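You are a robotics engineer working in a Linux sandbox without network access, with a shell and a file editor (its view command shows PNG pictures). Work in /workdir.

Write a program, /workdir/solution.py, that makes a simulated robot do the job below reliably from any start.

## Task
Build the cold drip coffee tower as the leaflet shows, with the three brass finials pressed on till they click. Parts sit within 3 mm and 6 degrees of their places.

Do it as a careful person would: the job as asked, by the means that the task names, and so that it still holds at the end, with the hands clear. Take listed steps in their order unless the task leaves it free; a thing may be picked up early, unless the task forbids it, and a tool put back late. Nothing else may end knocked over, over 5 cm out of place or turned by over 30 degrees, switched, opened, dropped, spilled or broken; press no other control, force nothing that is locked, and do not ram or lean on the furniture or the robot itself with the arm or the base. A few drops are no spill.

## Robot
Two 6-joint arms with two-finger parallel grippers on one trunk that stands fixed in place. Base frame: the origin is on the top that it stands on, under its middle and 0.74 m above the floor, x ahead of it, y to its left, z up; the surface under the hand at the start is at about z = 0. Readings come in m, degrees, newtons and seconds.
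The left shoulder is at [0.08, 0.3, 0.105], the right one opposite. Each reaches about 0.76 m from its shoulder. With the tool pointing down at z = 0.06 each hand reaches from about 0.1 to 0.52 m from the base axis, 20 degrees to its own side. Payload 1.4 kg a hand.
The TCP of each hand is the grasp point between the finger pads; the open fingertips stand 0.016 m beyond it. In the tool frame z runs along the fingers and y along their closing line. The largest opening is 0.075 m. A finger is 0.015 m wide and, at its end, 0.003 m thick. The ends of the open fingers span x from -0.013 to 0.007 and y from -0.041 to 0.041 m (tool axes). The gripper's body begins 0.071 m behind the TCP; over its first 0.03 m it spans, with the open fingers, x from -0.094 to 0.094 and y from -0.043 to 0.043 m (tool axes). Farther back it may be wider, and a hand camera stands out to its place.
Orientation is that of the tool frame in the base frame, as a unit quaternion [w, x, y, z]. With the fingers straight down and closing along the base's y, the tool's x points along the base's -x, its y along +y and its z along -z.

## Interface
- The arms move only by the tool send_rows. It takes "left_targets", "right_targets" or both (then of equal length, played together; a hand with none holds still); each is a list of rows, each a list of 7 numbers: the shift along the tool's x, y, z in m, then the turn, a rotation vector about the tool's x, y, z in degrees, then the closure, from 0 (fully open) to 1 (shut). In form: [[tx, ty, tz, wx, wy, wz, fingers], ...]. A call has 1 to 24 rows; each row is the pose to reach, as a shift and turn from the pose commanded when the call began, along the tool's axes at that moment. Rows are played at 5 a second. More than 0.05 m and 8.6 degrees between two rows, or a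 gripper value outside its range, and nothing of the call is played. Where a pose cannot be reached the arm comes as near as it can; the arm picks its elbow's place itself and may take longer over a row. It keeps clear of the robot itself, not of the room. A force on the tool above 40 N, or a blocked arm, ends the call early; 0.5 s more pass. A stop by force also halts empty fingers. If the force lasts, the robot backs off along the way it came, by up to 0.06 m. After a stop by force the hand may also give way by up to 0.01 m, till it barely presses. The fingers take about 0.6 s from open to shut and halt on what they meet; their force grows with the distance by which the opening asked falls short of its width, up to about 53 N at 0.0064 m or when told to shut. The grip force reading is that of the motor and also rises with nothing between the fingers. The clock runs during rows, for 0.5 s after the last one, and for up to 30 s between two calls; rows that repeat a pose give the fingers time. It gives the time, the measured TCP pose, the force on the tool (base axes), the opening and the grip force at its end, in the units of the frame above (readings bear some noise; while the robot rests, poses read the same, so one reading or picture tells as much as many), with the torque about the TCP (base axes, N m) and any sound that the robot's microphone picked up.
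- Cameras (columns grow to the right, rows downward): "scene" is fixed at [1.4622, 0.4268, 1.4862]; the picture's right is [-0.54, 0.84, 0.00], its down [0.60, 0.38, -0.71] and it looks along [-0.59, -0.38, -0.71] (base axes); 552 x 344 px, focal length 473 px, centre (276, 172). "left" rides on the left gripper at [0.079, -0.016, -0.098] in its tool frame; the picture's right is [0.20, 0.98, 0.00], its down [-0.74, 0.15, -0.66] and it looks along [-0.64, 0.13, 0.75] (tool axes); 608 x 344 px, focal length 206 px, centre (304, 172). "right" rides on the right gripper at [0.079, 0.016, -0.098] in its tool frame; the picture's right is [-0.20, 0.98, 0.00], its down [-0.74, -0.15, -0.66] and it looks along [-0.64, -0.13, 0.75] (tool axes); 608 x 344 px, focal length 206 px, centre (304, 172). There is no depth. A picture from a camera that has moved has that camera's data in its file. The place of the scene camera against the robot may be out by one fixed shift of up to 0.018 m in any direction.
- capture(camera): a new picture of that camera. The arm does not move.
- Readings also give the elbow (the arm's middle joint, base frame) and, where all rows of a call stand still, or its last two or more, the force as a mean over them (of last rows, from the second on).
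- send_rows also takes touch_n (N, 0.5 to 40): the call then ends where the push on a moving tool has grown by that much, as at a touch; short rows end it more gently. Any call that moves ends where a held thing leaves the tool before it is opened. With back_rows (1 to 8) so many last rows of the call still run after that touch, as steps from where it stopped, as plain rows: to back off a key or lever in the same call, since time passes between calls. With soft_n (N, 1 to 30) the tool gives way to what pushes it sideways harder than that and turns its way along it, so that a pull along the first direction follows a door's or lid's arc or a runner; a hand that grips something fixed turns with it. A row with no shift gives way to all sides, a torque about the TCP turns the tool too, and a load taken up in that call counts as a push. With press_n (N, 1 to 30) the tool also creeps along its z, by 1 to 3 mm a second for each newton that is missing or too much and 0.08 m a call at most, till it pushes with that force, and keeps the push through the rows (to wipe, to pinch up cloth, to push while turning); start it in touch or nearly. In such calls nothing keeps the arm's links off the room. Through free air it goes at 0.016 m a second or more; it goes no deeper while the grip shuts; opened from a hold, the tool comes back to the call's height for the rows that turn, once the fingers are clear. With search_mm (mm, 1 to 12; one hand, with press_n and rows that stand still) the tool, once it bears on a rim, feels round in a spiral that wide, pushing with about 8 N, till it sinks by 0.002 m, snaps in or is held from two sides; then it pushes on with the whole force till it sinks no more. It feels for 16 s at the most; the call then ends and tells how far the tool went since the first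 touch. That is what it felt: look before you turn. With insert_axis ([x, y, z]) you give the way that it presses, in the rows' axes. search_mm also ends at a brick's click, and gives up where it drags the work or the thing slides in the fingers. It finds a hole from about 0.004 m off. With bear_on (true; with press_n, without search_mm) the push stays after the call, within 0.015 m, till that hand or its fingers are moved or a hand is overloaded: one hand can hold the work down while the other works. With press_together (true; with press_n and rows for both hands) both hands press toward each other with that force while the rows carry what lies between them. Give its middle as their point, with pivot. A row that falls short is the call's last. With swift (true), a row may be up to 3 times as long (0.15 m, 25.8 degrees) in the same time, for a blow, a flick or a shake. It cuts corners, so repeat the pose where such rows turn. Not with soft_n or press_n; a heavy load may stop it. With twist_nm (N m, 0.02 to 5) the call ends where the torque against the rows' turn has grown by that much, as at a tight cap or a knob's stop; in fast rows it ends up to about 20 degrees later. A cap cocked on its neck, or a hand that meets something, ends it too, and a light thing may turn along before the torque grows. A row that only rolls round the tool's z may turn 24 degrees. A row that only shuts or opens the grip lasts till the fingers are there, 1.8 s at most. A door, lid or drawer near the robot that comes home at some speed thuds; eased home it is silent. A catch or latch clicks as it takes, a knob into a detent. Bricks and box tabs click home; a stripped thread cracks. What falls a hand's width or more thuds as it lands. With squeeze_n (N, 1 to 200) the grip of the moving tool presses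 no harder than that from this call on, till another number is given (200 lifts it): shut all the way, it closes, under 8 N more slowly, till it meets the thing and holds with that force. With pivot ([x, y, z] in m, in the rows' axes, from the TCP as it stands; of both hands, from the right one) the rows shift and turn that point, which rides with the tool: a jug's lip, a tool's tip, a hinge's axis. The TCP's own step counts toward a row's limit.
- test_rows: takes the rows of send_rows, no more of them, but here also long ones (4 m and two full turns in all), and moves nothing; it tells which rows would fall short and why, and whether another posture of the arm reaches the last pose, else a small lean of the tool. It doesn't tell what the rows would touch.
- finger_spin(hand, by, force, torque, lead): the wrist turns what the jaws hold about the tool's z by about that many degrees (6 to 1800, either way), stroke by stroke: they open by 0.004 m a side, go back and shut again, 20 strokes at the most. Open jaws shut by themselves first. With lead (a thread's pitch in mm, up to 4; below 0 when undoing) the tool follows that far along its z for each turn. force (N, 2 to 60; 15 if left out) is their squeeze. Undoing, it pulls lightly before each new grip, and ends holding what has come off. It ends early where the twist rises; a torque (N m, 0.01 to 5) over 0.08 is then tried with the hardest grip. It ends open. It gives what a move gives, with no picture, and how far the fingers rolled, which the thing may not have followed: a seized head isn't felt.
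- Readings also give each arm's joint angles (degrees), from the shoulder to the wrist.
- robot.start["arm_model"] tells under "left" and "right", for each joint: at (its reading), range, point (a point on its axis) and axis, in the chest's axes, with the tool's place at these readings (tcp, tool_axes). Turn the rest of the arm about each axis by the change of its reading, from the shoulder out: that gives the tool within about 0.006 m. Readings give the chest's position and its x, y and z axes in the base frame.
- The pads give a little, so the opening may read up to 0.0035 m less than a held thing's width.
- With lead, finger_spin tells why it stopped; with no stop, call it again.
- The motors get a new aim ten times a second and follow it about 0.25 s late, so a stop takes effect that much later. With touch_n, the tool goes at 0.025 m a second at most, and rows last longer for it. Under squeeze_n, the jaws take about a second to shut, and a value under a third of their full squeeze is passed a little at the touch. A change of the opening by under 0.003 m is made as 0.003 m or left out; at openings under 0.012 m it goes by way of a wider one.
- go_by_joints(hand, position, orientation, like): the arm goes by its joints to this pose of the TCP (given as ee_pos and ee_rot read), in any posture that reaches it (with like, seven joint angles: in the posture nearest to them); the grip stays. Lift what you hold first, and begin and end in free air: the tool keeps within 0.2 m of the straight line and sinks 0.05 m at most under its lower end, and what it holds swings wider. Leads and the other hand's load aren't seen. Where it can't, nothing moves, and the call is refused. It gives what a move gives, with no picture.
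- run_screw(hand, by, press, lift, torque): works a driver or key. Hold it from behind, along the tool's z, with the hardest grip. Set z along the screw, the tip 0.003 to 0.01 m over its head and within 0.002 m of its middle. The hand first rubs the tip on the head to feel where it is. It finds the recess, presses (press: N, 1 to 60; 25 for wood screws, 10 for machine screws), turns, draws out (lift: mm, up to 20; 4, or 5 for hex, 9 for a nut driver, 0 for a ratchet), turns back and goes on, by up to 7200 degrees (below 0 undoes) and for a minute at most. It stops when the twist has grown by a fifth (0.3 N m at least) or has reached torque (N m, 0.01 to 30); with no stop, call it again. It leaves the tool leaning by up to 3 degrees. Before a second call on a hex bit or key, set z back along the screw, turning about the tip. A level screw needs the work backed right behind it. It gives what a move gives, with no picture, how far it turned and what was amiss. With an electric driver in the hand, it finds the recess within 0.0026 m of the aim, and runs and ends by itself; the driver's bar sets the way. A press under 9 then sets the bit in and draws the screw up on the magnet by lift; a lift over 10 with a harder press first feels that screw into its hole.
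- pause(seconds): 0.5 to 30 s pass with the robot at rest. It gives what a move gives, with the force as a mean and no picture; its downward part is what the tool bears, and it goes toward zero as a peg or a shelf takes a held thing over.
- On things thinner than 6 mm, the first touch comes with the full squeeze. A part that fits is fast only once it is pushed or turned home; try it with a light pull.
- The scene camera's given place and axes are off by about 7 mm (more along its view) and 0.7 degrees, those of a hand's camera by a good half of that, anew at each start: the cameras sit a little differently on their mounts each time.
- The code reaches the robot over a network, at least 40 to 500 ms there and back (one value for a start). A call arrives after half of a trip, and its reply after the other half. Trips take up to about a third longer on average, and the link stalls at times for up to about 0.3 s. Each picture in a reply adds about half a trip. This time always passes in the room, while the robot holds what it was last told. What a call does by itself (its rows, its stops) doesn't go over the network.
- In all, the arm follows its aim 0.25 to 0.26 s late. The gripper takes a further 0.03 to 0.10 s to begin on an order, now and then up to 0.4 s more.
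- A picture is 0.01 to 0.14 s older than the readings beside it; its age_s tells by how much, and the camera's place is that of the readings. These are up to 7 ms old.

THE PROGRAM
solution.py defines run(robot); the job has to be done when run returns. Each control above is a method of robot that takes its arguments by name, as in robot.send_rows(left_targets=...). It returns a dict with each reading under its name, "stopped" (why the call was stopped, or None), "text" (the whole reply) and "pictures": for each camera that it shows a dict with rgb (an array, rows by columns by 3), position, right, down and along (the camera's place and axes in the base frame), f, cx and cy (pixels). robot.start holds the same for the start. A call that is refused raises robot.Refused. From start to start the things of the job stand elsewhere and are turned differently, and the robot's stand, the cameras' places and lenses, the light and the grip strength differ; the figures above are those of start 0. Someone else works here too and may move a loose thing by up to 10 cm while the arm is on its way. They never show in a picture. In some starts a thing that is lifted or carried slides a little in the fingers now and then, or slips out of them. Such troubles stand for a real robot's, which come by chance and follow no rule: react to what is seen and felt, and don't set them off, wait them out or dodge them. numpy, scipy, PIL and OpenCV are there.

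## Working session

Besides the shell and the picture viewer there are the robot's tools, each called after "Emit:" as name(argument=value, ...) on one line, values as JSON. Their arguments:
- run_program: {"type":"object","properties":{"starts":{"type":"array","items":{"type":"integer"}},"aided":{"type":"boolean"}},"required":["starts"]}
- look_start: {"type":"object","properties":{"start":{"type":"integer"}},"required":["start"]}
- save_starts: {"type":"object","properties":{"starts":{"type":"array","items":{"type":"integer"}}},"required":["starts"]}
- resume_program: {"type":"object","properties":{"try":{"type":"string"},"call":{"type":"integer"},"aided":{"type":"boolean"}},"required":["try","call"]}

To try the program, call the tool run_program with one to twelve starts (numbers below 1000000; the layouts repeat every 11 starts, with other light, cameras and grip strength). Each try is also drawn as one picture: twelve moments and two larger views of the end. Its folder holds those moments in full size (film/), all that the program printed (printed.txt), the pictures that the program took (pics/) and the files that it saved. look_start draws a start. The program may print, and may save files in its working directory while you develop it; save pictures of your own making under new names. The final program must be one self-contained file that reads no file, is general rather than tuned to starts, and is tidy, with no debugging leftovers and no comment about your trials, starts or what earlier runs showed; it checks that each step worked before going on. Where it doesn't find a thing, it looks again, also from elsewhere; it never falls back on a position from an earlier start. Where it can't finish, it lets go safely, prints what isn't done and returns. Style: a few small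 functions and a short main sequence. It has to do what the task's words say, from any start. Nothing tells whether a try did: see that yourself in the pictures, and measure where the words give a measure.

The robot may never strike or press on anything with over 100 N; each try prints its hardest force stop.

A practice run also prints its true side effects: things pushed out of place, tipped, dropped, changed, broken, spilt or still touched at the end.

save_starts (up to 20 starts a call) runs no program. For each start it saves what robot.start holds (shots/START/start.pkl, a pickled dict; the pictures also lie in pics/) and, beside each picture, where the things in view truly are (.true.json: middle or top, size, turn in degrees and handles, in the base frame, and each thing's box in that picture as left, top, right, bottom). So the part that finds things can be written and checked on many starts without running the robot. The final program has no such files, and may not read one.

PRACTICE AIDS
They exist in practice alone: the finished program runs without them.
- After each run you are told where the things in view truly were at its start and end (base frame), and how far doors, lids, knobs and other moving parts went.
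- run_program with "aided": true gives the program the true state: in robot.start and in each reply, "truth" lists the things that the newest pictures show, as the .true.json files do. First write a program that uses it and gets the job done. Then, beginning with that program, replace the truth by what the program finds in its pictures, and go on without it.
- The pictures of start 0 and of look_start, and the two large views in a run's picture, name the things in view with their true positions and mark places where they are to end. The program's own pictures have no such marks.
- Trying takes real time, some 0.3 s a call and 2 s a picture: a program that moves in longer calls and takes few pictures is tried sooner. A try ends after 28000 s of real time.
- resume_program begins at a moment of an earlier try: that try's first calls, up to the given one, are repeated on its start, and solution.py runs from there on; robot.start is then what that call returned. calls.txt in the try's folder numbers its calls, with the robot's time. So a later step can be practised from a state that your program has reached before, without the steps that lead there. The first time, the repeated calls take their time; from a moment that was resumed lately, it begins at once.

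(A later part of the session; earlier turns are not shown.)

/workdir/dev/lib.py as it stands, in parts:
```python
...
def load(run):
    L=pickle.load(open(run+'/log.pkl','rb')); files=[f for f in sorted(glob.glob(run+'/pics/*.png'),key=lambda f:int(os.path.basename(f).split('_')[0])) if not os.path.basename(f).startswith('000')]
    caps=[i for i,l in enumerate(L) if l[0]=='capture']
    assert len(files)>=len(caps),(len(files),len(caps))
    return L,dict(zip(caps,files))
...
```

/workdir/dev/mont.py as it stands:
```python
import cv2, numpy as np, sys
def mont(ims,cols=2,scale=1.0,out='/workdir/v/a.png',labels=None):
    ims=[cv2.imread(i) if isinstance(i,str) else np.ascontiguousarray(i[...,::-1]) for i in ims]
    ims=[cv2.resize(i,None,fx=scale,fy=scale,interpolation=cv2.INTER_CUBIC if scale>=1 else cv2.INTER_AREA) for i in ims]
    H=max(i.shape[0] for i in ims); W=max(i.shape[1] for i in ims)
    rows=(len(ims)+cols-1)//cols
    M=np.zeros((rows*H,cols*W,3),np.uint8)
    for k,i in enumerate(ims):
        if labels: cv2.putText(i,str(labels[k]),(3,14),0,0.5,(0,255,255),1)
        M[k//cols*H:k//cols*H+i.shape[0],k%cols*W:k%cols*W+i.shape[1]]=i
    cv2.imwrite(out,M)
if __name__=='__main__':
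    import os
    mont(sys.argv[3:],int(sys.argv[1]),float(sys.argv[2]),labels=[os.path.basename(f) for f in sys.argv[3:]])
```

```bash
cd /workdir; cat src/p8* src/p9*; for f in mk.sh go.py s2.py wrap.py ed.py; do echo "### $f"; cat dev/$f; done
```

```text
# ---------------------------------------------------------------- picking

# In millimetres: the grasp's offset from the part's axis, the height of the fingertips on the part,
# the width held and the opening to come and go with; then the tool's tilts to choose from.
Grip = collections.namedtuple('Grip', 'offset tips width opening tilts')
GRIPS = {
    'base': Grip(-52, 17, 19, 36, (0, 10, 20)),
    'drip dish': Grip(40, 6.5, 1.5, 22, (10, 20, 0)),
    'carafe': Grip(0, 77, 46, 70, (20, 30, 10)),
    'funnel': Grip(0, 10, 52, 75, (20, 10, 30, 0)),
    'pale post': Grip(0, 100, 18, 38, (25, 32, 40, 50)),
    'shelf': Grip(-37.2, 2, 35.5, 49, (25, 30, 35, 40, 43)),
    'coffee cylinder': Grip(0, 70, 56, 75, (35, 45, 55)),
    'filter': Grip(0, 50, 12, 24, (36, 40, 44)),
    'spreader': Grip(0, 7, 56, 75, (35, 40, 45)),
    'dark post': Grip(0, 70, 18, 38, (35, 42, 50, 60)),
    'finial': Grip(0, 3, 20, 38, (55, 52, 48)),
    'globe': Grip(0, 83, 48, 72, (58, 54, 64)),
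    'lid': Grip(0, 7, 54, 75, (52, 50, 47)),
    'needle': Grip(0, 106, 20, 38, (80, 85, 76)),
}
PAD = 0.009  # from the TCP to the middle of the pads
LIFT = 0.015  # how far the hand and its load keep over a part as they come and go


def grasp(kind, side, tilt):
    """The tool's frame in the part's."""
    grip = GRIPS[kind]
    height = (grip.tips + 7 * np.cos(np.radians(tilt)) + 6.3 * np.sin(np.radians(tilt))) * MM
    return shift(grip.offset * MM, 0, height) @ pointing(side, tilt) @ shift(z=-PAD)


def clearance(kind):
    """How far the open fingers must rise to be clear of the part."""
    return SHAPES[kind].high[2] - GRIPS[kind].tips * MM + 0.004


def easiest(space, kind, pose, hold, depth, mouth=None):
    """The spin of a pose in which a part is best reached with this hold, there and straight above, and how easily.

    Up to the depth the tool should keep its tilt, and its camera should see the mouth, if there is one.
    """
    frames = pose @ spins(kind)
    upright = shift(z=np.array([0, depth + 0.004, max(depth, clearance(kind)) + LIFT])) @ frames[:, None] @ hold
    tools = space.arm.relieved(upright, upright)
    tipped = np.degrees(norm((tools - upright)[:, 1, :3, 2], axis=1))
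    strain = np.nan_to_num(norm((space.arm.reach(tools[:, 0])[:, 4:] - [90, 0]) / 90, axis=1))
    ease = np.minimum(space.ease(tools), 1.2 - tipped / 6) * (1 - 0.1 * strain)
    if mouth is not None:
        cameras = space.arm.camera_at(tools[:, 1])
        for number in np.flatnonzero(ease > 0):
            seen = (off_centre(cameras[number, None], mouth)[0] < 1.1
                    and space.open_view(cameras[number, :3, 3], mouth, 0.01, space.touched))
            ease[number] *= 1 if seen else 0.7
    return ease.max(), spins(kind)[ease.argmax()]


def choose(scene, kind, parts, seat):
    """The part to take, its spin and the hold on it that suit both the pick and the seat."""
    arm, grip, options = scene.arms['right'], GRIPS[kind], []
    fingers = [(jaws(grip.opening * MM), np.eye(4))]
    for (rank, tilt), side in itertools.product(enumerate(grip.tilts), (90, -90)[:1 + bool(grip.offset)]):
        hold = grasp(kind, side, tilt)
        placing, _ = easiest(Space(scene, arm, [seat.holder], fingers), kind, seat.pose, hold, seat.depth, seat.mouth)
        for part in parts:
            picking, spin = easiest(Space(scene, arm, [part, part.parent], fingers), kind, part.pose, hold, 0.01)
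            options.append((min(1.5 * picking, placing) * (1 - 0.04 * rank) + 0.05 * picking, part, spin, hold, tilt, picking, placing))
    ease, part, spin, hold, *info = max(options, key=lambda option: option[0])
    say('choose', kind, np.array(info), part.pose[:3, 3])
    if ease <= 0:
        raise Trouble('no way to hold the ' + kind)
    part.rest = part.rest @ spin
    return part, hold


def observe(scene, arm, things):
    """Fits things, then whatever else is near, to a new picture; returns the share found of each one's outline."""
    view = look(scene, arm)
    view.fit(arm.fingers)
    shares = [view.fit(thing) for thing in things]
    for other in scene.things:
        if other.known and other not in things and norm(other.pose[:3, 3] - things[0].pose[:3, 3]) < 0.22:
            view.fit(other, need=0.65)
    return np.array(shares, float)


def take_hold(scene, part, hold):
    """Brings the open fingers down round a part, checking on the way that it is there, and shuts them."""
    arm, grip, top = scene.arms['right'], GRIPS[part.kind], clearance(part.kind)
    above = shift(z=top + LIFT) @ part.pose @ hold
    set_jaws(scene, arm, grip.opening * MM)
    travel(scene, arm, arm.reach(arm.relieved(above, above)))
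    for height in (top / 2 + 0.003, 0):
        part.loosen(spread(1.5, 0, 0, 0))
        share, = observe(scene, arm, [part])
        say('pick', round(share, 2), (to_twist(inv(part.pose) @ arm.pose @ inv(hold)) * 1000).round(1))
        if not share > 0.45:
            settle(scene, arm, arm.fingers, above, 0.004)
            raise Missing(part)
        settle(scene, arm, arm.fingers, shift(z=height) @ part.pose @ hold, 0.0012 + height / 4)
    set_jaws(scene, arm, 0)
    say('closed', arm.opening, (to_twist(inv(part.pose) @ arm.pose @ inv(hold)) * 1000).round(1))
    if abs(arm.opening - grip.width * MM) > min(0.005, grip.width * MM * 0.3 + 0.0025) or arm.opening < 0.0008:
        let_go(scene, part)
        raise Missing(part)


def let_go(scene, part):
    """Opens the fingers and lifts them clear of the part."""
    arm = scene.arms['right']
    arm.load = None
    set_jaws(scene, arm, GRIPS[part.kind].opening * MM)
    settle(scene, arm, arm.fingers, shift(z=clearance(part.kind) + LIFT) @ arm.pose, 0.004, 0.006)


def pick(scene, part, hold):
    arm = scene.arms['right']
    take_hold(scene, part, hold)
    arm.load, arm.width = part, arm.opening
    rise = 0.02 if part.parent is scene.belief else 0.02 + max(part.parent.shape.high[2] - part.pose[2, 3], 0)
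    part.put(arm.fingers, arm.pose @ inv(hold), spread(1.5, 1.5, 1.5, 1.5), shift(*(arm.pose @ [0, 0, PAD, 1])[:3]))
    glide(scene, arm, shift(z=rise) @ arm.pose, 0.004)
    say('lifted', arm.opening, observe(scene, arm, [part]).round(2), (scene.belief.mean[part.slot] * 1000).round(1))


# ---------------------------------------------------------------- placing

PECKS = [0, 0, *(0.0016 * np.exp(2j * np.pi * np.arange(5) / 5)), *(0.003 * np.exp(2j * np.pi * np.arange(0.5, 6) / 6))]


def misfit(part, seat):
    """The part's foot in the seat's frame, and how far it leans."""
    local = inv(seat.pose) @ part.pose
    return local[:3, 3], lean(local)


def watch(scene, part, seat, spin, across):
    """Brings the left camera to where it sees the seat's mouth and is out of the right arm's way."""
    arm, watcher, expected = scene.arms['right'], scene.arms['left'], []
    for height in (0, clearance(part.kind) + LIFT):
        tool = shift(z=height) @ seat.pose @ spin @ inv(part.pose) @ arm.pose
        frames = arm.frames(arm.reach(arm.relieved(tool, tool)))
        expected += arm.bodies(frames)[1:] + [(jaws(GRIPS[part.kind].opening * MM), frames[6])]
    space = Space(scene, watcher, expected=expected)
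    travel(scene, watcher, viewpoint(space, seat.mouth, 0.19, 28, across, part.shape.high[0] + 0.01, [part, seat.holder]))


def inspect(scene, part, seat, tag=''):
    """Looks at a part and its holder with both hands' cameras; returns the best share found of each one's outline."""
    right, left = scene.arms['right'], scene.arms['left']
    shares = [observe(scene, right, [seat.holder, part]), observe(scene, left, [seat.holder, part, right.fingers])[:2]]
    foot, tilt = misfit(part, seat)
    rel = adjoint(inv(shift(*seat.mouth))) @ (part.jacobian - seat.holder.jacobian)
    say(tag, np.ravel(shares).round(2), (foot * 1000).round(1), round(tilt, 1), 'sd', (1000 * np.sqrt(np.diag(rel @ scene.belief.cov @ rel.T))[:3]).round(1), 'lag', (right.command - right.joints).round(1))
    return np.fmax(*shares)


def insert(scene, part, seat, spin):
    """Lines the part up over its seat and lowers it; where it lands on the rim, tries again a little to one side."""
    arm = scene.arms['right']
    for attempt, peck in enumerate(PECKS):
        aim = shift(peck.real, peck.imag) @ spin
        if attempt == 1:
            watch(scene, part, seat, spin, seat.mouth - scene.arms['left'].camera.pose[:3, 3])
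        for _ in range(3):
            settle(scene, arm, part, seat.pose @ shift(z=seat.depth + 0.004) @ aim, 0.0008)
            inspect(scene, part, seat, 'near')
            if norm(misfit(part, seat)[0][:2] - aim[:2, 3]) < 0.0009:
                break
        goal = seat.pose @ shift(z=-0.002) @ aim
        glide(scene, arm, arm.relieved(goal @ inv(part.pose) @ arm.pose, goal), 0.003)
        part.loosen(spread(0.5, 0.5, 0.5, 0.5))
        inspect(scene, part, seat, 'down')
        if misfit(part, seat)[0][2] < max(0.003, min(seat.depth / 2, 0.006)):
            return
        push(scene, arm, part.pose[:3, 3], np.zeros(3))
        settle(scene, arm, part, shift(z=0.005) @ part.pose, 0.002)
    raise Trouble(f'the {part.kind} does not go in')


def press_home(scene, part):
    """Presses straight down, harder and harder, until the part clicks."""
    arm, clicked = scene.arms['right'], False
    for force in range(3, 37, 3):
        reply = push(scene, arm, part.pose[:3, 3], [0, 0, -force])
        say('press', force, reply['right_ft_force'], (part.pose[:3, 3] * 1000).round(1), arm.command.round(1), (arm.command - arm.joints).round(1))
        clicked = 'click' in reply['text']
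        if clicked:
            break
    for force in range(force - 6, -6, -6):
        push(scene, arm, part.pose[:3, 3], [0, 0, -max(force, 0)])
    return clicked


def place(scene, part, seat):
    arm, grip = scene.arms['right'], GRIPS[part.kind]
    hold, fingers = inv(part.pose) @ arm.pose, [(jaws(grip.opening * MM), np.eye(4))]
    ease, spin = easiest(Space(scene, arm, [seat.holder], fingers), part.kind, seat.pose, hold, seat.depth, seat.mouth)
    if ease <= 0:
        raise Trouble(f'the {part.kind} is held so that it cannot be put in')
    above = seat.pose @ shift(z=seat.depth + LIFT) @ spin
    travel(scene, arm, arm.reach(arm.relieved(above @ hold, above)))
    watch(scene, part, seat, spin, seat.mouth - arm.camera.pose[:3, 3])
    part.loosen(spread(1.5, 1.5, 1.5, 1.5))
    inspect(scene, part, seat, 'hover')
    insert(scene, part, seat, spin)
    if part.kind == 'finial':
        say('clicked', press_home(scene, part))
        inspect(scene, part, seat, 'pressed')
    part.put(seat.holder, seat.pose @ shift(z=-seat.drop), spread(1, 2, 1, 1))
    let_go(scene, part)
    if not inspect(scene, part, seat, 'after')[1] > 0.3:
        raise Trouble(f'the {part.kind} is not in its place')


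# ---------------------------------------------------------------- the job

# What goes on what; in millimetres, the height of its foot over that of its holder as it is let go,
# how deep it has engaged by then, and how far it then drops.
Step = collections.namedtuple('Step', 'name kind on hole height depth drop', defaults=[0])
STEPS = [
    Step('drip dish', 'drip dish', 'base', None, 19, 5),
    Step('carafe', 'carafe', 'drip dish', None, 3, 13),
    Step('funnel', 'funnel', 'carafe', None, 80, 8),
    *[Step(f'pale post {hole + 1}', 'pale post', 'base', hole, 10, 14) for hole in range(3)],
    Step('lower shelf', 'shelf', 'base', None, 149, 26),
    Step('coffee cylinder', 'coffee cylinder', 'lower shelf', None, 0, 12),
    Step('filter', 'filter', 'coffee cylinder', None, 24, 71, 7),
    Step('spreader', 'spreader', 'coffee cylinder', None, 89, 6),
    *[Step(f'dark post {hole + 1}', 'dark post', 'lower shelf', hole, 12, 14) for hole in range(3)],
    Step('upper shelf', 'shelf', 'lower shelf', None, 125, 24),
    *[Step(f'finial {hole + 1}', 'finial', 'upper shelf', hole, 12, 12) for hole in range(3)],
    Step('globe', 'globe', 'upper shelf', None, 0, 12),
    Step('lid', 'lid', 'globe', None, 92, 6),
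    Step('needle', 'needle', 'lid', None, -89, 106),
]


class Seat:
    """The place where a part belongs, riding on its holder."""

    def __init__(self, holder, step):
        self.holder, self.depth, self.drop = holder, step.depth * MM, step.drop * MM
        self.offset = shift(z=step.height * MM) @ (np.eye(4) if step.hole is None else HOLES[step.hole])

    @property
    def pose(self):
        return self.holder.pose @ self.offset

    @property
    def mouth(self):
        return (self.pose @ shift(z=self.depth))[:3, 3]


def make_room(scene):
    """Numbers the base's holes so that the one next to the right shoulder comes last."""
    base = next(thing for thing in scene.things if thing.kind == 'base')
    base.rest = base.rest @ min(spins('base'), key=lambda spin: norm((base.pose @ spin @ HOLES[2])[:2, 3] - JOINTS[0][1][:2, 3]))


def build(scene, step):
    seat = Seat(next(thing for thing in scene.things if thing.built == step.on), step)
    for _ in range(3):
        travel(scene, scene.arms['left'], PARKED['left'])
        part, hold = choose(scene, step.kind, [thing for thing in scene.things if thing.kind == step.kind and not thing.built], seat)
        try:
            pick(scene, part, hold)
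        except Missing as missing:
            relocate(scene, part if part.parent is scene.belief else part.parent)
            continue
        place(scene, part, seat)
        part.built = step.name
        return
    raise Trouble(f'the {step.kind} cannot be picked up')
### mk.sh
#!/bin/bash
cd /workdir; cat src/p*.py dev/wrap.py "$@" > solution.py; python3 -m py_compile solution.py
### go.py
"""python3 dev/go.py LAST [run step]: builds solution.py for the truth-started test, optionally resumed"""
import sys,glob,base64,zlib,os
os.chdir('/workdir'); last=int(sys.argv[1]); res,call='',0
if len(sys.argv)>2:
    f=glob.glob(f'runs/{sys.argv[2]}/snap/step{int(sys.argv[3]):02d}_*.pkl')[0]; call=int(f.split('_')[-1][:-4])
    res=base64.b64encode(zlib.compress(open(f,'rb').read())).decode(); print('resume',sys.argv[2],'call',call)
open('/tmp/cfg.py','w').write(f'LAST={last}\nCALL0={call}\nRESUME={res!r}\n')
os.system('dev/mk.sh /tmp/cfg.py dev/s2.py '+os.environ.get('EXTRA',''))
### s2.py
def run(robot):
    robot=_Proxy(robot)
    try:
        if RESUME: 
            import base64,zlib; scene=_restore(_pickle.loads(zlib.decompress(base64.b64decode(RESUME))),robot); DEV['n']=CALL0
        else:
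            scene=Scene(robot); survey(scene); make_room(scene)
        for i,step in enumerate(STEPS[:LAST]):
            if any(t.built==step.name for t in scene.things): continue
            snapshot(scene,f"step{i:02d}_{DEV['n']}")
            build(scene,step)
        snapshot(scene,f"step{LAST:02d}_{DEV['n']}")
    except Exception: _tb.print_exc()
    finally: finish()
### wrap.py


# ======== development wrapper
import pickle as _pickle, time as _time, os as _os, traceback as _tb, sys as _sys
np.set_printoptions(precision=4, suppress=True, linewidth=200)
DEV = {'n': 0, 'log': [], 'scene': None, 'truth': None, 't0': _time.time(), 'snap': True, 'time_s': 0, 'fits': []}
class _Proxy:
    def __init__(s, robot):
        s.robot, s.start, s.Refused = robot, robot.start, robot.Refused
        DEV['truth'] = robot.start.get('truth'); DEV['log'].append(('start', {}, robot.start))
    def __getattr__(s, name):
        def call(**kw):
            r = getattr(s.robot, name)(**kw); DEV['n'] += 1
            DEV['time_s'] = r.get('time_s', DEV['time_s'])
            if r.get('truth'): DEV['truth'] = r['truth']
            q = dict(r); q['pictures'] = {c: {k: v for k, v in p.items() if k != 'rgb'} for c, p in (r.get('pictures') or {}).items()}
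            DEV['log'].append((name, kw, q))
            if r.get('stopped'): say('STOPPED', r['stopped'])
            for line in r.get('text', '').split('\n'):
                if 'sound' in line.lower() or 'click' in line or 'thud' in line or 'short' in line: say('TEXT', line)
            return r
        return call
def say(*a): print(f"[{DEV['n']} {DEV['time_s']:.0f}s {_time.time()-DEV['t0']:.0f}r]", *a)
def _state(scene):
    own = [t for a in scene.arms.values() for t in (a.camera, a.fingers)]
    objs = [scene.belief] + list(scene.arms.values()) + own + scene.things
    ref = lambda v: ('@', objs.index(v)) if isinstance(v, (Thing, Arm, Belief)) else v
    dump = lambda o: {k: ref(v) for k, v in o.__dict__.items() if k not in ('shape', 'cached', 'robot', 'reply', 'arms', 'things')}
    return [dump(o) for o in objs + [scene]]
def _restore(state, robot=None):
    scene = Scene.__new__(Scene)
    objs = [Belief.__new__(Belief)] + [Arm.__new__(Arm) for _ in range(2)] + [Thing.__new__(Thing) for _ in range(len(state) - 4)]
    for o, d in zip(objs + [scene], state):
        o.__dict__.update({k: objs[v[1]] if isinstance(v, tuple) and len(v) == 2 and isinstance(v[0], str) and v[0] == '@' else v for k, v in d.items()})
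    for t in objs[3:]: t.shape = SHAPES.get(t.kind)
    for a in objs[1:3]: a.cached = (None, None); a.fingers.shape = jaws(round(a.opening, 4)); a.reply = {a.hand + '_joint angles': np.insert(a.joints, 2, 0), a.hand + '_opening': a.opening}
    scene.robot, scene.arms, scene.things = robot, {a.hand: a for a in objs[1:3]}, objs[7:]
    scene.belief.cov = scene.belief.cov.astype(float)
    return scene
def snapshot(scene, name):
    _os.makedirs('snap', exist_ok=True); _pickle.dump(_state(scene), open(f'snap/{name}.pkl', 'wb'))
_look = look
def look(scene, arm):
    view = _look(scene, arm); DEV['scene'] = scene
    if DEV['snap']: snapshot(scene, f"{DEV['n']:03d}_{arm.hand}")
    return view
def truths():
    T = DEV['truth'] or []; return T['things'] if isinstance(T, dict) else T
def finish():
    _pickle.dump(DEV['log'], open('log.pkl', 'wb'))
### ed.py
def sub(p,a,b):
    p='/workdir/src/'+[f for f in __import__('os').listdir('/workdir/src') if f.startswith(p)][0] if '/' not in p else p
    s=open(p).read(); assert s.count(a)==1,(p,a,s.count(a)); open(p,'w').write(s.replace(a,b))
def cut(p,a,b,new):
    """replaces from a up to (not including) b; b None = to the end"""
    p='/workdir/src/'+[f for f in __import__('os').listdir('/workdir/src') if f.startswith(p)][0] if '/' not in p else p
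    s=open(p).read(); assert s.count(a)==1,(p,a,s.count(a)); i=s.index(a); j=len(s) if b is None else s.index(b,i+1); open(p,'w').write(s[:i]+new+s[j:])
```

```bash
cd /workdir; for f in lib.py sv.py dry.py; do echo "### $f"; cat dev/$f; done; ls runs/019_start6 runs/019_start6/snap; tail -45 runs/019_start6/printed.txt | cut -c1-260
```

```text
### lib.py
import sys, os, glob, pickle, time
sys.path.insert(0,'/workdir/dev'); os.chdir('/workdir')
for _f in sorted(glob.glob('/workdir/src/p*.py')): exec(compile(open(_f).read(),_f,'exec'))
np.set_printoptions(precision=4,suppress=True,linewidth=200)
from mont import mont
def overlay(view,things,S=2,crop=None,gamma=0.8,marks=True):
    im=cv2.resize((255*(view.picture['rgb']/255.)**gamma).astype(np.uint8),None,fx=S,fy=S,interpolation=cv2.INTER_CUBIC)
    for t in things:
        if not t.parent: continue
        P,uv,n,m,room=view.contour(t)
        if not len(P): continue
        off,b=view.edges(uv,n,m,room,1.5)
        for p,o,bb in zip(uv,off,b):
            c=(0,255,0) if abs(o)<0.8 and bb>0.35 else (255,0,0)
            cv2.circle(im,tuple((((p+0.5)*S-0.5)*16).astype(int).tolist()),int(16*(0.6 if S<3 else 1)),c,-1,cv2.LINE_AA,4)
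    if crop is not None: x0,y0,x1,y1=[int(v*S) for v in crop]; im=im[max(y0,0):y1,max(x0,0):x1]
    return im
KIND={'tower base':'base','tower shelf':'shelf','drip dish':'drip dish','small carafe':'carafe','white funnel':'funnel','pale post':'pale post','dark post':'dark post','coffee cylinder':'coffee cylinder','steel filter':'filter','red spreader':'spreader','water globe':'globe','globe lid':'lid','drip needle':'needle','brass finial':'finial'}
def truth_pose(t):
    k=KIND.get(t['name'])
    if k is None: return None,None
    c=np.array(t['centre']); T=shift(c[0],c[1],t['foot_top_z'][0])
    if k in('base','shelf'): T=T@turn('z',t['yaw']+90)@shift(x=-0.01675)
    return k,T
def tlist(r):
    T=r['truth']; return T['things'] if isinstance(T,dict) else T
def replay(run):
    """yields (index, merged reply, hand, picture) for captures; calls on_read for moves"""
    L=pickle.load(open(run+'/log.pkl','rb')); return L
exec(open('/workdir/dev/wrap.py').read()); look=_look
class Still:
    def __init__(s,start): s.start=start
def load(run):
    L=pickle.load(open(run+'/log.pkl','rb')); files=[f for f in sorted(glob.glob(run+'/pics/*.png'),key=lambda f:int(os.path.basename(f).split('_')[0])) if not os.path.basename(f).startswith('000')]
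    caps=[i for i,l in enumerate(L) if l[0]=='capture']
    assert len(files)>=len(caps),(len(files),len(caps))
    return L,dict(zip(caps,files))
def picture(L,files,i):
    h=L[i][1]['camera']; return dict(L[i][2]['pictures'][h],rgb=cv2.imread(files[i])[...,::-1].copy())
def views(run,scene=None):
    L,files=load(run); sc=scene or Scene(Still(L[0][2]))
    for h,a in sc.arms.items(): View(sc,a,L[0][2]['pictures'][h]).fit(a.fingers)
    yield sc
    for i,(name,kw,r) in enumerate(L):
        if i and 'right_ee_pos' in r:
            for a in sc.arms.values(): a.read(r)
        if name=='capture': yield View(sc,sc.arms[kw['camera']],picture(L,files,i))
def all_truth(run):
    L=pickle.load(open(run+'/log.pkl','rb')); T={}
    for _,_,r in L:
        if r.get('truth'):
            for t in tlist(r): T.setdefault((t['name'],tuple(t['centre'])),t)
    return list(T.values())
_runs={}
def snap(run,i):
    if run not in _runs: _runs[run]=load(run)
    L,files=_runs[run]; h=L[i][1]['camera']; sc=_restore(pickle.load(open(f'{run}/snap/{i:03d}_{h}.pkl','rb')))
    return View(sc,sc.arms[h],picture(L,files,i))

state_of,restored=_state,_restore
### sv.py
"""python3 dev/sv.py run kind[,kind] radius calls... : refit and overlay, cropped round the first kind"""
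from lib import *
def caps(run): return sorted(int(os.path.basename(f).split('_')[0]) for f in glob.glob(run+'/snap/[0-9]*.pkl'))
def show(run,kinds,r,calls,cols=2,W=700,fit=True):
    ims=[]
    for i in calls:
        v=snap(run,i); sc=v.scene; R=sc.arms['right']
        ts=[t for k in kinds for t in sc.things if t.parent and (t.kind==k or t.built==k or k=='load' and t is R.load)]
        if fit: v.fit(v.arm.fingers); sh=[v.fit(t,need=0.3) for t in ts]; print(i,v.arm.hand,np.array(sh,float).round(2))
        m=v.project(carry(R.pose,np.array([[0,0,0.015]])))[0][0]
        m=np.clip(m,[r,r*0.75],[608-r,344-r*0.75])
        im=overlay(v,ts+[R.fingers],4,(m[0]-r,m[1]-r*0.75,m[0]+r,m[1]+r*0.75))
        ims.append(cv2.resize(im,(W,W*3//4),interpolation=cv2.INTER_AREA))
    mont(ims,cols,1,labels=calls)
if __name__=='__main__':
    run='runs/'+sys.argv[1]
    if len(sys.argv)==2: print(caps(run)); sys.exit()
    calls=[int(c) for c in sys.argv[4:]]
    show(run,sys.argv[2].split(','),float(sys.argv[3]),calls,2 if len(calls)<5 else 3,700 if len(calls)<5 else 500)
### dry.py
"""dry run of the planning with a perfect robot: python3 dev/dry.py layouts..."""
exec(open('/workdir/dev/lib.py').read())
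import io, contextlib
class Fake:
    def __init__(s,sc): s.sc=sc
def send(scene,arm,commands,**o):
    arm.command=np.array(commands[-1]); assert np.isfinite(arm.command).all()
    w=GRIPS[CUR[0]].width*MM if arm.hand=='right' else 0
    arm.read({arm.hand+'_joint angles':np.insert(arm.command,2,0),arm.hand+'_opening':max(w,(1-arm.closure)*0.075)})
    return {'text':'click','right_ft_force':0,'stopped':None}
def observe(scene,arm,things): return np.ones(len(things))
def press_home(scene,part):
    arm=scene.arms['right']; t=np.r_[[0,0,-1],np.cross(part.pose[:3,3],[0,0,-1])]@joint_twists('right',arm.links)/STIFFNESS
    LOG.append(f'Fmax {(88-arm.joints[3])/t[3]:.0f}'); return True
CUR=['base']; LOG=[]
def say(*a):
    if a[0]=='choose': LOG.append('t%d %.2f/%.2f'%tuple(a[2]))
_watch=watch
def watch(scene,part,seat,spin,across):
    _watch(scene,part,seat,spin,across); s=seat.mouth-scene.arms['left'].camera.pose[:3,3]; r=seat.mouth-scene.arms['right'].camera.pose[:3,3]
    LOG.append(f'w{norm(s):.2f} s{np.degrees(np.arcsin(-unit(s)[2])):.0f} a{np.degrees(np.arccos(abs(unit(s[:2])@unit(r[:2])))):.0f} o{off_centre(scene.arms["right"].camera.pose[None],seat.mouth)[0]:.1f}')
def test(s):
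    sc=restored(pickle.load(open(f'/tmp/found{s}.pkl','rb'))); sc.safe_height=0.115; out=[]
    for t in sc.things:
        if t.kind=='base': t.built='base'
    for a in sc.arms.values(): a.command=a.joints; a.closure=0.84*(a.hand=='left'); a.way=np.zeros(6)
    t0=time.time(); CUR[0]='base'
    try:
        make_room(sc)
        for step in STEPS:
            CUR[0]=step.kind; LOG.clear(); t1=time.time(); build(sc,step); out.append(f'{step.name:16s} {time.time()-t1:3.0f}s '+' '.join(LOG))
    except Trouble as e: out.append(f'{step.name}: FAIL {e} {LOG} '+_tb.format_exc().split('\n')[-9])
    return f'== {s} {time.time()-t0:.0f}s\n'+'\n'.join(out if len(sys.argv)<4 else out[-1:])
if __name__=='__main__':
    import multiprocessing as mp
    with mp.Pool(2) as p:
        for r in p.imap(test,[int(a) for a in sys.argv[1:]]): print(r,flush=True)
runs/019_start6:
calls.txt
film
film.png
log.pkl
pics
printed.txt
snap
solution.py

runs/019_start6/snap:
002_right.pkl
004_right.pkl
006_right.pkl
009_right.pkl
011_right.pkl
013_right.pkl
015_right.pkl
018_left.pkl
020_left.pkl
023_left.pkl
030_right.pkl
032_right.pkl
036_right.pkl
039_right.pkl
040_left.pkl
044_right.pkl
045_left.pkl
047_right.pkl
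048_left.pkl
050_right.pkl
051_left.pkl
053_right.pkl
054_left.pkl
057_right.pkl
058_left.pkl
062_right.pkl
064_right.pkl
068_right.pkl
071_right.pkl
072_left.pkl
076_right.pkl
077_left.pkl
079_right.pkl
080_left.pkl
082_right.pkl
083_left.pkl
086_right.pkl
087_left.pkl
091_right.pkl
093_right.pkl
097_right.pkl
100_right.pkl
101_left.pkl
105_right.pkl
106_left.pkl
108_right.pkl
109_left.pkl
112_right.pkl
113_left.pkl
117_right.pkl
119_right.pkl
125_right.pkl
129_right.pkl
130_left.pkl
133_right.pkl
134_left.pkl
136_right.pkl
137_left.pkl
139_right.pkl
140_left.pkl
143_right.pkl
144_left.pkl
149_right.pkl
151_right.pkl
155_right.pkl
159_right.pkl
160_left.pkl
162_right.pkl
163_left.pkl
165_right.pkl
166_left.pkl
169_right.pkl
170_left.pkl
174_right.pkl
176_right.pkl
180_right.pkl
183_right.pkl
184_left.pkl
188_right.pkl
189_left.pkl
191_right.pkl
192_left.pkl
195_right.pkl
196_left.pkl
200_right.pkl
202_right.pkl
206_right.pkl
210_right.pkl
211_left.pkl
214_right.pkl
215_left.pkl
217_right.pkl
218_left.pkl
221_right.pkl
222_left.pkl
226_right.pkl
228_right.pkl
233_right.pkl
236_right.pkl
237_left.pkl
241_right.pkl
242_left.pkl
245_right.pkl
246_left.pkl
248_right.pkl
249_left.pkl
252_right.pkl
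253_left.pkl
257_right.pkl
259_right.pkl
263_right.pkl
266_right.pkl
267_left.pkl
270_right.pkl
271_left.pkl
274_right.pkl
275_left.pkl
278_right.pkl
279_left.pkl
283_right.pkl
284_left.pkl
289_right.pkl
291_right.pkl
296_right.pkl
301_right.pkl
302_left.pkl
304_right.pkl
305_left.pkl
307_right.pkl
308_left.pkl
316_right.pkl
317_left.pkl
319_right.pkl
320_left.pkl
323_right.pkl
324_left.pkl
329_right.pkl
331_right.pkl
337_right.pkl
341_right.pkl
342_left.pkl
346_right.pkl
347_left.pkl
349_right.pkl
350_left.pkl
352_right.pkl
353_left.pkl
356_right.pkl
357_left.pkl
362_right.pkl
364_right.pkl
368_right.pkl
372_right.pkl
373_left.pkl
375_right.pkl
376_left.pkl
378_right.pkl
379_left.pkl
382_right.pkl
383_left.pkl
388_right.pkl
390_right.pkl
394_right.pkl
398_right.pkl
399_left.pkl
402_right.pkl
403_left.pkl
407_right.pkl
408_left.pkl
410_right.pkl
411_left.pkl
414_right.pkl
415_left.pkl
419_right.pkl
421_right.pkl
425_right.pkl
429_right.pkl
430_left.pkl
432_right.pkl
433_left.pkl
435_right.pkl
436_left.pkl
439_right.pkl
440_left.pkl
445_right.pkl
447_right.pkl
451_right.pkl
456_right.pkl
457_left.pkl
461_right.pkl
462_left.pkl
466_right.pkl
467_left.pkl
470_right.pkl
471_left.pkl
473_right.pkl
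474_left.pkl
step00_26.pkl
step01_58.pkl
step02_87.pkl
step03_113.pkl
step04_144.pkl
step05_170.pkl
step06_196.pkl
step07_222.pkl
step08_253.pkl
step09_284.pkl
step10_324.pkl
step11_357.pkl
step12_383.pkl
step13_415.pkl
step14_440.pkl
[419 712s 512r] pick 0.67 [-1.1 -1.7 33.  -3.4 -3.8 -8.2]
[421 713s 513r] pick 0.55 [ 0.7 -1.4  8.9 -3.2 -0.8  1.2]
[423 716s 514r] closed 0.0357 [ 0.   0.5 -0.   0.8  1.4  3.5]
[425 718s 516r] lifted 0.0357 [0.82] [ 1.5  0.8 -0.6 -3.  -5.   8.4]
[430 730s 525r] hover [0.79 0.83 0.9  0.84] [-0.3 -3.7 34.7] 1.2 sd [0.3 0.2 0.2] lag [ 0.4  0.  -0.4 -0.9  0.2  0.2]
[433 733s 528r] near [0.69 0.9  0.9  0.83] [ 0.   0.7 28.3] 0.2 sd [0.2 0.2 0.2] lag [ 0.3 -0.3 -0.1 -1.3  0.2  0.3]
[436 737s 534r] down [0.72 0.85 0.89 0.96] [0.1 1.2 3.4] 1.3 sd [0.2 0.2 0.2] lag [ 0.3  0.3  0.  -0.6  0.4  0.2]
[440 741s 538r] after [ nan 0.74 0.86 0.92] [-0.3  1.6  2.4] 0.2 sd [0.2 0.2 0.2] lag [ 0.4  0.3 -0.4  0.3  0.5  0.3]
[441 748s 540r] choose finial [55.      1.0155  0.9291] [ 0.2681 -0.6954  0.0199]
[445 757s 545r] pick 0.85 [-0.5 -2.7 44.5  2.8  4.7  5.6]
[447 759s 546r] pick 0.93 [ 0.3  2.5 17.8 -2.3  5.1 -7.4]
[449 762s 547r] closed 0.0201 [-0.5  0.3 -1.2  0.2 -5.3  4.3]
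[451 764s 549r] lifted 0.0201 [0.73] [-0.1  0.1  1.8  0.5 -1.2 -0.1]
[457 779s 561r] hover [0.73 0.69 0.81 0.77] [-0.7 -1.7 24.7] 1.9 sd [0.6 0.4 0.2] lag [ 0.  -0.3 -0.1 -0.4 -0.3 -0.4]
[462 783s 564r] near [0.86 0.63 0.77  nan] [-0.2  1.  15.2] 0.3 sd [0.5 0.2 0.2] lag [ 0.4  0.1 -0.4 -0.7  0.4  0.2]
[467 786s 567r] near [0.89 0.61 0.81  nan] [-1.1 -0.1 15.5] 0.5 sd [0.5 0.2 0.2] lag [ 0.5 -0.2  0.  -0.8  0.5  0.2]
[471 789s 570r] near [0.87 0.77 0.81  nan] [-0.4  0.2 16. ] 0.2 sd [0.5 0.2 0.1] lag [ 0.2  0.1 -0.2 -0.7  0.   0.1]
[474 792s 575r] down [0.9  0.64 0.7  0.  ] [ 0.1 -0.5  0.9] 0.7 sd [0.6 0.2 0.3] lag [-0.2 -0.1  0.3 -0.3 -0.2  0.1]
[475 794s 578r] press 3 [0.0, -0.5, 4.3] [ 354.5 -323.4  286.7] [ -9.  -25.3  98.1  54.4  81.7 -10.5] [-0.2  0.6  0.8  2.8 -0.6 -0.1]
[476 796s 580r] press 6 [-0.2, 0.8, 3.5] [ 353.4 -324.7  285.8] [ -8.8 -24.7  99.   57.7  82.7 -10.4] [0.3 1.6 1.2 6.3 0.4 0. ]
[477 797s 583r] press 9 [-0.3, -0.8, 6.7] [ 353.2 -324.1  283.8] [ -9.1 -24.6 100.3  60.6  82.9 -10.4] [-0.4  1.5  2.5  8.9  0.1 -0.1]
[478 798s 585r] press 12 [-0.7, 1.0, 9.0] [ 352.  -325.   280.6] [ -8.7 -23.8 101.1  63.8  83.6 -10.3] [ 0.2  2.1  3.2 11.6  0.8  0. ]
[479 800s 588r] press 15 [-0.5, -0.4, 12.7] [ 351.9 -324.4  279.2] [ -8.9 -23.  102.1  67.1  83.8 -10.3] [-0.3  2.9  4.  14.9  0.6 -0.3]
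[480 801s 590r] press 18 [1.4, -1.9, 16.6] [ 351.2 -324.6  276.2] [ -8.6 -22.4 103.1  70.   84.4  -9.9] [-0.   3.5  4.6 17.7  1.1  0.1]
[481 802s 592r] press 21 [-0.4, -1.0, 20.6] [ 351.  -324.3  274.8] [ -8.6 -21.9 104.3  72.9  84.7  -9.9] [-0.   4.   5.6 20.6  1.5  0.2]
[482 804s 595r] press 24 [1.7, 0.1, 22.8] [ 350.8 -325.3  274.2] [ -8.6 -21.3 105.3  75.7  84.8 -10. ] [ 0.2  4.6  6.5 23.4  1.6  0.1]
[483 805s 597r] press 27 [0.7, 0.6, 24.4] [ 350.  -325.   273.8] [ -8.8 -20.7 106.3  78.6  85.  -10. ] [ 0.1  5.4  7.3 26.3  2.  -0. ]
[484 807s 601r] STOPPED stopped in row 3 (right hand): the arm was blocked (hand on something outside); the commanded pose is now the measured one
Traceback (most recent call last):
  File "solution.py", line 1442, in run
    build(scene,step)
    ~~~~~^^^^^^^^^^^^
  File "solution.py", line 1375, in build
    place(scene, part, seat)
    ~~~~~^^^^^^^^^^^^^^^^^^^
  File "solution.py", line 1312, in place
    say('clicked', press_home(scene, part))
                   ~~~~~~~~~~^^^^^^^^^^^^^
  File "solution.py", line 1289, in press_home
    reply = push(scene, arm, part.pose[:3, 3], [0, 0, -force])
  File "solution.py", line 929, in push
    return send(scene, arm, np.linspace(arm.command, command, 3 + int(abs(command - arm.command).max() / 2))[1:])
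  File "solution.py", line 884, in send
    raise (Slipped if arm.load and arm.opening < 0.5 * arm.width else Trouble)(reply['stopped'])
<run_path>.Trouble: stopped in row 3 (right hand): the arm was blocked (hand on something outside); the commanded pose is now the measured one
```

```bash
cd /workdir; export OMP_NUM_THREADS=1 OPENBLAS_NUM_THREADS=1; tail -32 runs/019_start10/printed.txt | cut -c1-230 | head -24; python3 dev/sv.py 019_start6 "load,upper shelf,dark post" 70 466 467 473 474; python3 - <<'E'
import pickle
L=pickle.load(open('/workdir/runs/019_start6/log.pkl','rb'))
print(L[480][2]['text']); print(L[484][2]['text'][:900])
for i in range(472,485):
    r=L[i][2]
    if 'right_opening' in r: print(i,r['right_opening'],r['right_grip_force'],r['right_ee_pos'])
E
```

```text
[453 899s 595r] pick 0.9 [ 1.2  0.8 18.1  3.3  1.   3.6]
[457 906s 599r] closed 0.0202 [ 0.6 -0.4 -0.7 -2.1 -6.   2.3]
[459 908s 601r] lifted 0.0202 [0.9] [-0.5 -0.2  1.4  2.8 -2.9  0.6]
[464 923s 612r] hover [0.78 0.69 0.88 0.83] [ 1.9 -6.6 23.8] 2.2 sd [0.6 0.4 0.3] lag [ 0.5 -0.1 -0.1 -0.5  0.2  0. ]
[469 929s 617r] near [0.76 0.75 0.76 0.7 ] [-0.2  0.4 15.3] 0.3 sd [0.4 0.2 0.2] lag [-0.2  0.1 -0.7 -0.1 -0.5 -0.1]
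[472 933s 623r] down [0.86 0.78 0.72  nan] [ 0.1 -0.1  1.1] 0.5 sd [0.6 0.2 0.2] lag [ 0.1 -0.3  0.2 -0.7 -0.   0.2]
[473 936s 627r] press 3 [0.4, 0.2, 3.3] [ 352.5 -340.2  285.8] [-14.3 -24.4  98.7  52.9  74.1 -16.2] [ 0.3  0.7  0.5  3.1  0.6 -0.1]
[474 938s 629r] press 6 [-0.2, 0.1, 3.7] [ 351.1 -340.3  285. ] [-14.6 -23.9  99.9  55.8  74.3 -16.1] [0.2 1.1 1.9 5.4 1.1 0.4]
[475 939s 632r] press 9 [-0.8, 1.5, 6.9] [ 349.5 -340.7  283.4] [-14.8 -23.2 100.5  59.4  74.5 -16.5] [ 0.2  2.   2.2  8.8  1.3 -0. ]
[476 941s 635r] press 12 [0.1, -0.8, 11.7] [ 348.9 -340.3  280.4] [-15.  -22.8 101.7  62.5  74.9 -16.5] [-0.1  2.4  3.  11.8  1.6 -0. ]
[477 943s 638r] press 15 [-1.0, 0.2, 13.6] [ 348.2 -339.9  278.9] [-14.9 -22.3 102.9  65.5  75.4 -16.5] [-0.1  3.1  3.8 14.9  1.9 -0.2]
[478 944s 641r] press 18 [0.0, 0.5, 17.0] [ 348.5 -340.4  275. ] [-14.8 -21.9 104.1  68.3  76.  -16.3] [-0.   3.1  4.8 17.5  2.4  0.1]
[479 946s 643r] press 21 [0.9, 0.2, 21.3] [ 348.3 -340.6  274.4] [-14.8 -20.9 105.1  71.2  76.5 -16.4] [-0.   4.2  5.6 20.5  2.8 -0. ]
[480 947s 647r] press 24 [-0.1, 2.6, 20.4] [ 348.7 -340.6  273. ] [-14.8 -20.4 106.2  74.   77.  -16.4] [ 0.1  4.7  6.4 23.5  3.5 -0. ]
[481 949s 649r] press 27 [-0.4, 1.4, 25.0] [ 348.9 -340.   272.8] [-14.9 -19.8 107.3  76.6  77.3 -16.5] [-0.   5.3  7.4 26.2  4.  -0.1]
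[482 951s 652r] press 30 [0.2, 1.2, 28.8] [ 348.5 -340.2  271.7] [-14.9 -19.2 108.3  79.4  77.6 -16.5] [-0.1  5.9  8.3 28.9  4.  -0.2]
[483 953s 655r] press 33 [2.2, 0.2, 7.1] [ 355.1 -340.8  284.6] [-14.8 -18.7 109.2  82.3  78.2 -16.4] [-0.1  6.2 10.6 33.2  4.9  0.1]
[484 954s 658r] press 36 [-0.6, 0.7, 4.4] [ 353.  -339.8  284.1] [-14.7 -17.7 108.8  85.5  78.1 -16.4] [-0.2  6.3 11.7 34.3  4.7  0.5]
[490 972s 682r] clicked False
[492 972s 686r] pressed [ nan 0.42 0.04 0.  ] [-67.5 -36.9 268.2] 91.6 sd [4.6 9.5 2.9] lag [ 4.7  1.9 -7.6 49.5  0.6 -9.8]
[493 975s 688r] TEXT heard: thud, thud
[498 982s 693r] after [ nan  nan 0.04 0.06] [ 0. -0. -0.] 0.0 sd [1. 1. 2.] lag [  7.4   7.   -2.9  43.8   0.1 -14.2]
Traceback (most recent call last):
  File "solution.py", line 1442, in run
466 right [0.58 0.88  nan 0.8  0.97]
467 left [ nan 0.81  nan 0.59 0.97]
473 right [0.64 0.92  nan  nan 0.97]
474 left [0.   0.7   nan 0.65 0.97]
time_s: 800.9
left_ee_pos: [0.3809, -0.1967, 0.4158]
left_ee_rot: [0.71, 0.682, -0.171, 0.018]
left_ft_force: [-0.8, 0.2, 0.4]
left_ft_torque: [-0.01, 0.03, -0.01]
left_opening: 0.0122
left_grip_force: 0.1
left_joint angles: [45.8, 25.6, 0.0, 64.8, -1.4, 33.1, -104.7]
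left_elbow: [0.1532, 0.2039, 0.343]
right_ee_pos: [0.3512, -0.3321, 0.2999]
right_ee_rot: [0.464, -0.038, 0.885, -0.024]
right_ft_force: [1.4, -1.9, 16.6]
right_ft_torque: [0.01, -0.11, 0.12]
right_opening: 0.0201
right_grip_force: 57.9
right_joint angles: [-8.6, -25.9, 0.0, 98.5, 52.3, 83.3, -10.0]
right_elbow: [-0.0341, -0.2861, 0.3431]
right joints allow a turn about the tool's z of: [140.0, -110.0]
chest position: [0.0, -0.0, 0.105]
chest axes: [[1.0, 0.0, 0.0002], [0.0, 1.0, -0.0002], [-0.0002, 0.0002, 1.0]]
heard: snap
time_s: 806.6
left_ee_pos: [0.3811, -0.1966, 0.4159]
left_ee_rot: [0.71, 0.682, -0.171, 0.018]
left_ft_force: [0.2, -0.6, -0.1]
left_ft_torque: [0.01, -0.04, -0.04]
left_opening: 0.0122
left_grip_force: 0.0
left_joint angles: [45.8, 25.6, 0.0, 64.8, -1.4, 33.2, -104.7]
left_elbow: [0.1532, 0.2039, 0.343]
right_ee_pos: [0.3627, -0.334, 0.3107]
right_ee_rot: [0.495, -0.039, 0.867, -0.028]
right_ft_force: [0.4, 0.9, 1.2]
right_ft_torque: [-0.01, 0.02, 0.05]
right_opening: 0.0204
right_grip_force: 57.5
right_joint angles: [-9.0, -26.2, 0.0, 99.3, 47.7, 82.7, -10.1]
right_elbow: [-0.035, -0.2849, 0.3419]
right joints allow a turn about the tool's z of: [130.0, -110.0]
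chest position: [0.0, -0.0, 0.105]
chest axes: [[1.0, 0.0, 0.0], [0.0, 1.0, 0.0], [0.0, 0.0, 1.0]]
stops so far: 1
stopped in row 3 (right hand): the arm was blocked (hand on something outside); the commanded pose is now the mea
472 0.0201 58.3 [0.3551, -0.3301, 0.3119]
475 0.0201 58.0 [0.354, -0.3307, 0.311]
476 0.0201 57.7 [0.3529, -0.3323, 0.31]
477 0.0201 58.4 [0.3527, -0.3317, 0.3083]
478 0.0201 58.0 [0.3519, -0.3323, 0.3047]
479 0.0201 58.2 [0.3516, -0.3319, 0.3035]
480 0.0201 57.9 [0.3512, -0.3321, 0.2999]
481 0.0201 58.1 [0.351, -0.3321, 0.299]
482 0.0201 57.6 [0.3505, -0.3324, 0.2982]
483 0.0201 58.0 [0.3502, -0.3324, 0.2974]
484 0.0204 57.5 [0.3627, -0.334, 0.3107]
```

View /workdir/v/a.png

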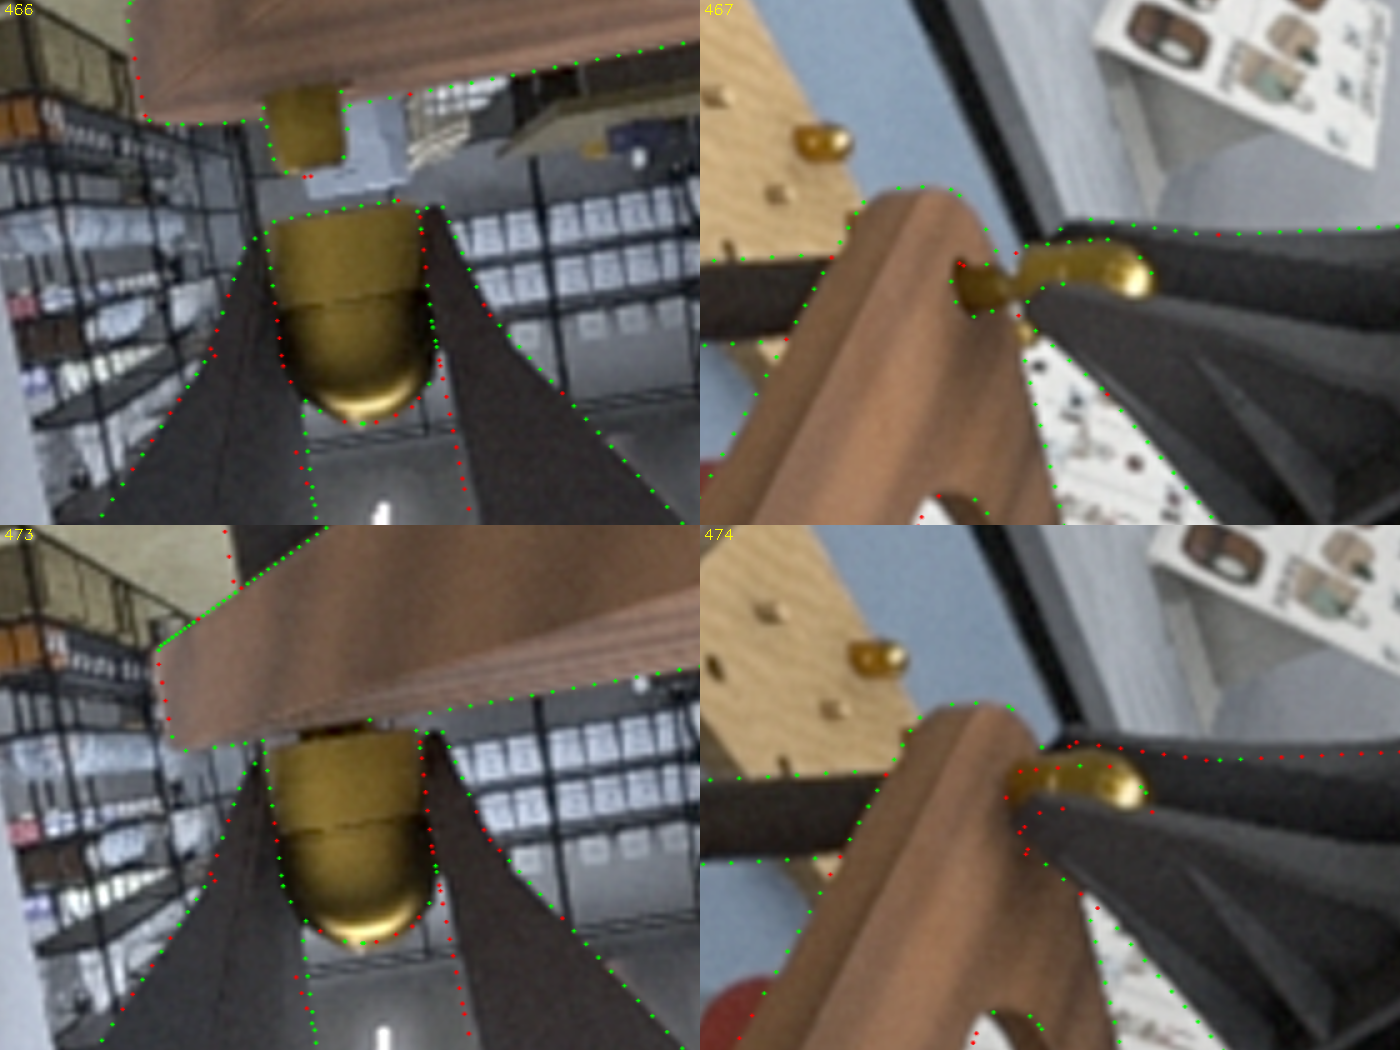

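```bash
cd /workdir; export OMP_NUM_THREADS=1 OPENBLAS_NUM_THREADS=1; python3 - <<'E'
import pickle,glob
for run in sorted(glob.glob('/workdir/runs/01[5-9]*')):
    try: L=pickle.load(open(run+'/log.pkl','rb'))
    except Exception as e: continue
    for i,(n,k,r) in enumerate(L):
        for l in r.get('text','').split('\n'):
            if 'heard' in l: print(run[-12:],i,l,r.get('right_ft_force'))
L=pickle.load(open('/workdir/runs/019_start6/log.pkl','rb'))
print(L[480][2].keys())
T=L[473][2]['truth']; T=T['things'] if isinstance(T,dict) else T
for t in T: print({k:v for k,v in t.items() if k not in('box','boxes')})
E
```

```text
s/017_start3 246 heard: thud [-1.2, -0.7, -1.6]
s/017_start3 328 heard: thud, thud, thud [-1.0, 0.6, -3.4]
/019_start10 478 heard: snap [0.0, 0.5, 17.0]
/019_start10 490 heard: pop [-1.2, -0.4, -2.1]
/019_start10 493 heard: thud, thud [-0.4, -0.6, -0.3]
s/019_start6 480 heard: snap [1.4, -1.9, 16.6]
dict_keys(['stopped', 'text', 'time_s', 'left_ee_pos', 'left_ee_rot', 'left_ft_force', 'left_ft_torque', 'left_opening', 'left_grip_force', 'left_joint angles', 'left_elbow', 'right_ee_pos', 'right_ee_rot', 'right_ft_force', 'right_ft_torque', 'right_opening', 'right_grip_force', 'right_joint angles', 'right_elbow', "right joints allow a turn about the tool's z of", 'chest position', 'chest axes', 'heard', 'truth', 'pictures'])
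{'name': 'tower base', 'centre': [0.305, -0.274, 0.012], 'size': [0.173, 0.157, 0.024], 'yaw': 92.0, 'tilt': 0, 'foot_top_z': [0.0, 0.024]}
{'name': 'drip dish', 'centre': [0.322, -0.273, 0.027], 'size': [0.081, 0.081, 0.016], 'yaw': 68.0, 'tilt': 0, 'foot_top_z': [0.019, 0.035]}
{'name': 'small carafe', 'centre': [0.322, -0.272, 0.066], 'size': [0.07, 0.07, 0.088], 'yaw': 31.0, 'tilt': 0, 'foot_top_z': [0.022, 0.11]}
{'name': 'white funnel', 'centre': [0.322, -0.271, 0.114], 'size': [0.052, 0.052, 0.024], 'yaw': 36.0, 'tilt': 0, 'foot_top_z': [0.102, 0.126]}
{'name': 'pale post', 'centre': [0.358, -0.331, 0.093], 'size': [0.018, 0.018, 0.165], 'yaw': 93.0, 'tilt': 0, 'foot_top_z': [0.01, 0.175]}
{'name': 'dark post', 'centre': [0.358, -0.329, 0.23], 'size': [0.018, 0.018, 0.137], 'yaw': -101.0, 'tilt': 1, 'foot_top_z': [0.161, 0.298]}
{'name': 'pale post', 'centre': [0.254, -0.276, 0.093], 'size': [0.018, 0.018, 0.165], 'yaw': 152.0, 'tilt': 0, 'foot_top_z': [0.01, 0.175]}
{'name': 'dark post', 'centre': [0.353, -0.212, 0.23], 'size': [0.018, 0.018, 0.137], 'yaw': -102.0, 'tilt': 0, 'foot_top_z': [0.161, 0.298]}
{'name': 'pale post', 'centre': [0.353, -0.213, 0.093], 'size': [0.018, 0.018, 0.165], 'yaw': 137.0, 'tilt': 0, 'foot_top_z': [0.01, 0.175]}
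{'name': 'dark post', 'centre': [0.254, -0.276, 0.23], 'size': [0.018, 0.018, 0.137], 'yaw': -147.0, 'tilt': 0, 'foot_top_z': [0.161, 0.298]}
{'name': 'tower shelf', 'centre': [0.305, -0.273, 0.282], 'size': [0.16, 0.144, 0.012], 'yaw': 93.0, 'tilt': 0, 'foot_top_z': [0.276, 0.288]}
{'name': 'tower shelf', 'centre': [0.33, -0.287, 0.155], 'size': [0.16, 0.144, 0.012], 'yaw': -147.0, 'tilt': 0, 'foot_top_z': [0.149, 0.161]}
{'name': 'coffee cylinder', 'centre': [0.322, -0.273, 0.189], 'size': [0.056, 0.056, 0.095], 'yaw': 60.0, 'tilt': 0, 'foot_top_z': [0.141, 0.236]}
{'name': 'steel filter', 'centre': [0.321, -0.273, 0.196], 'size': [0.049, 0.049, 0.062], 'yaw': 55.0, 'tilt': 0, 'foot_top_z': [0.165, 0.227]}
{'name': 'red spreader', 'centre': [0.323, -0.273, 0.239], 'size': [0.056, 0.056, 0.019], 'yaw': -53.0, 'tilt': 0, 'foot_top_z': [0.23, 0.249]}
{'name': 'water globe', 'centre': [0.395, 0.108, 0.049], 'size': [0.083, 0.083, 0.098], 'yaw': 114.0, 'tilt': 0, 'foot_top_z': [0.0, 0.098]}
```

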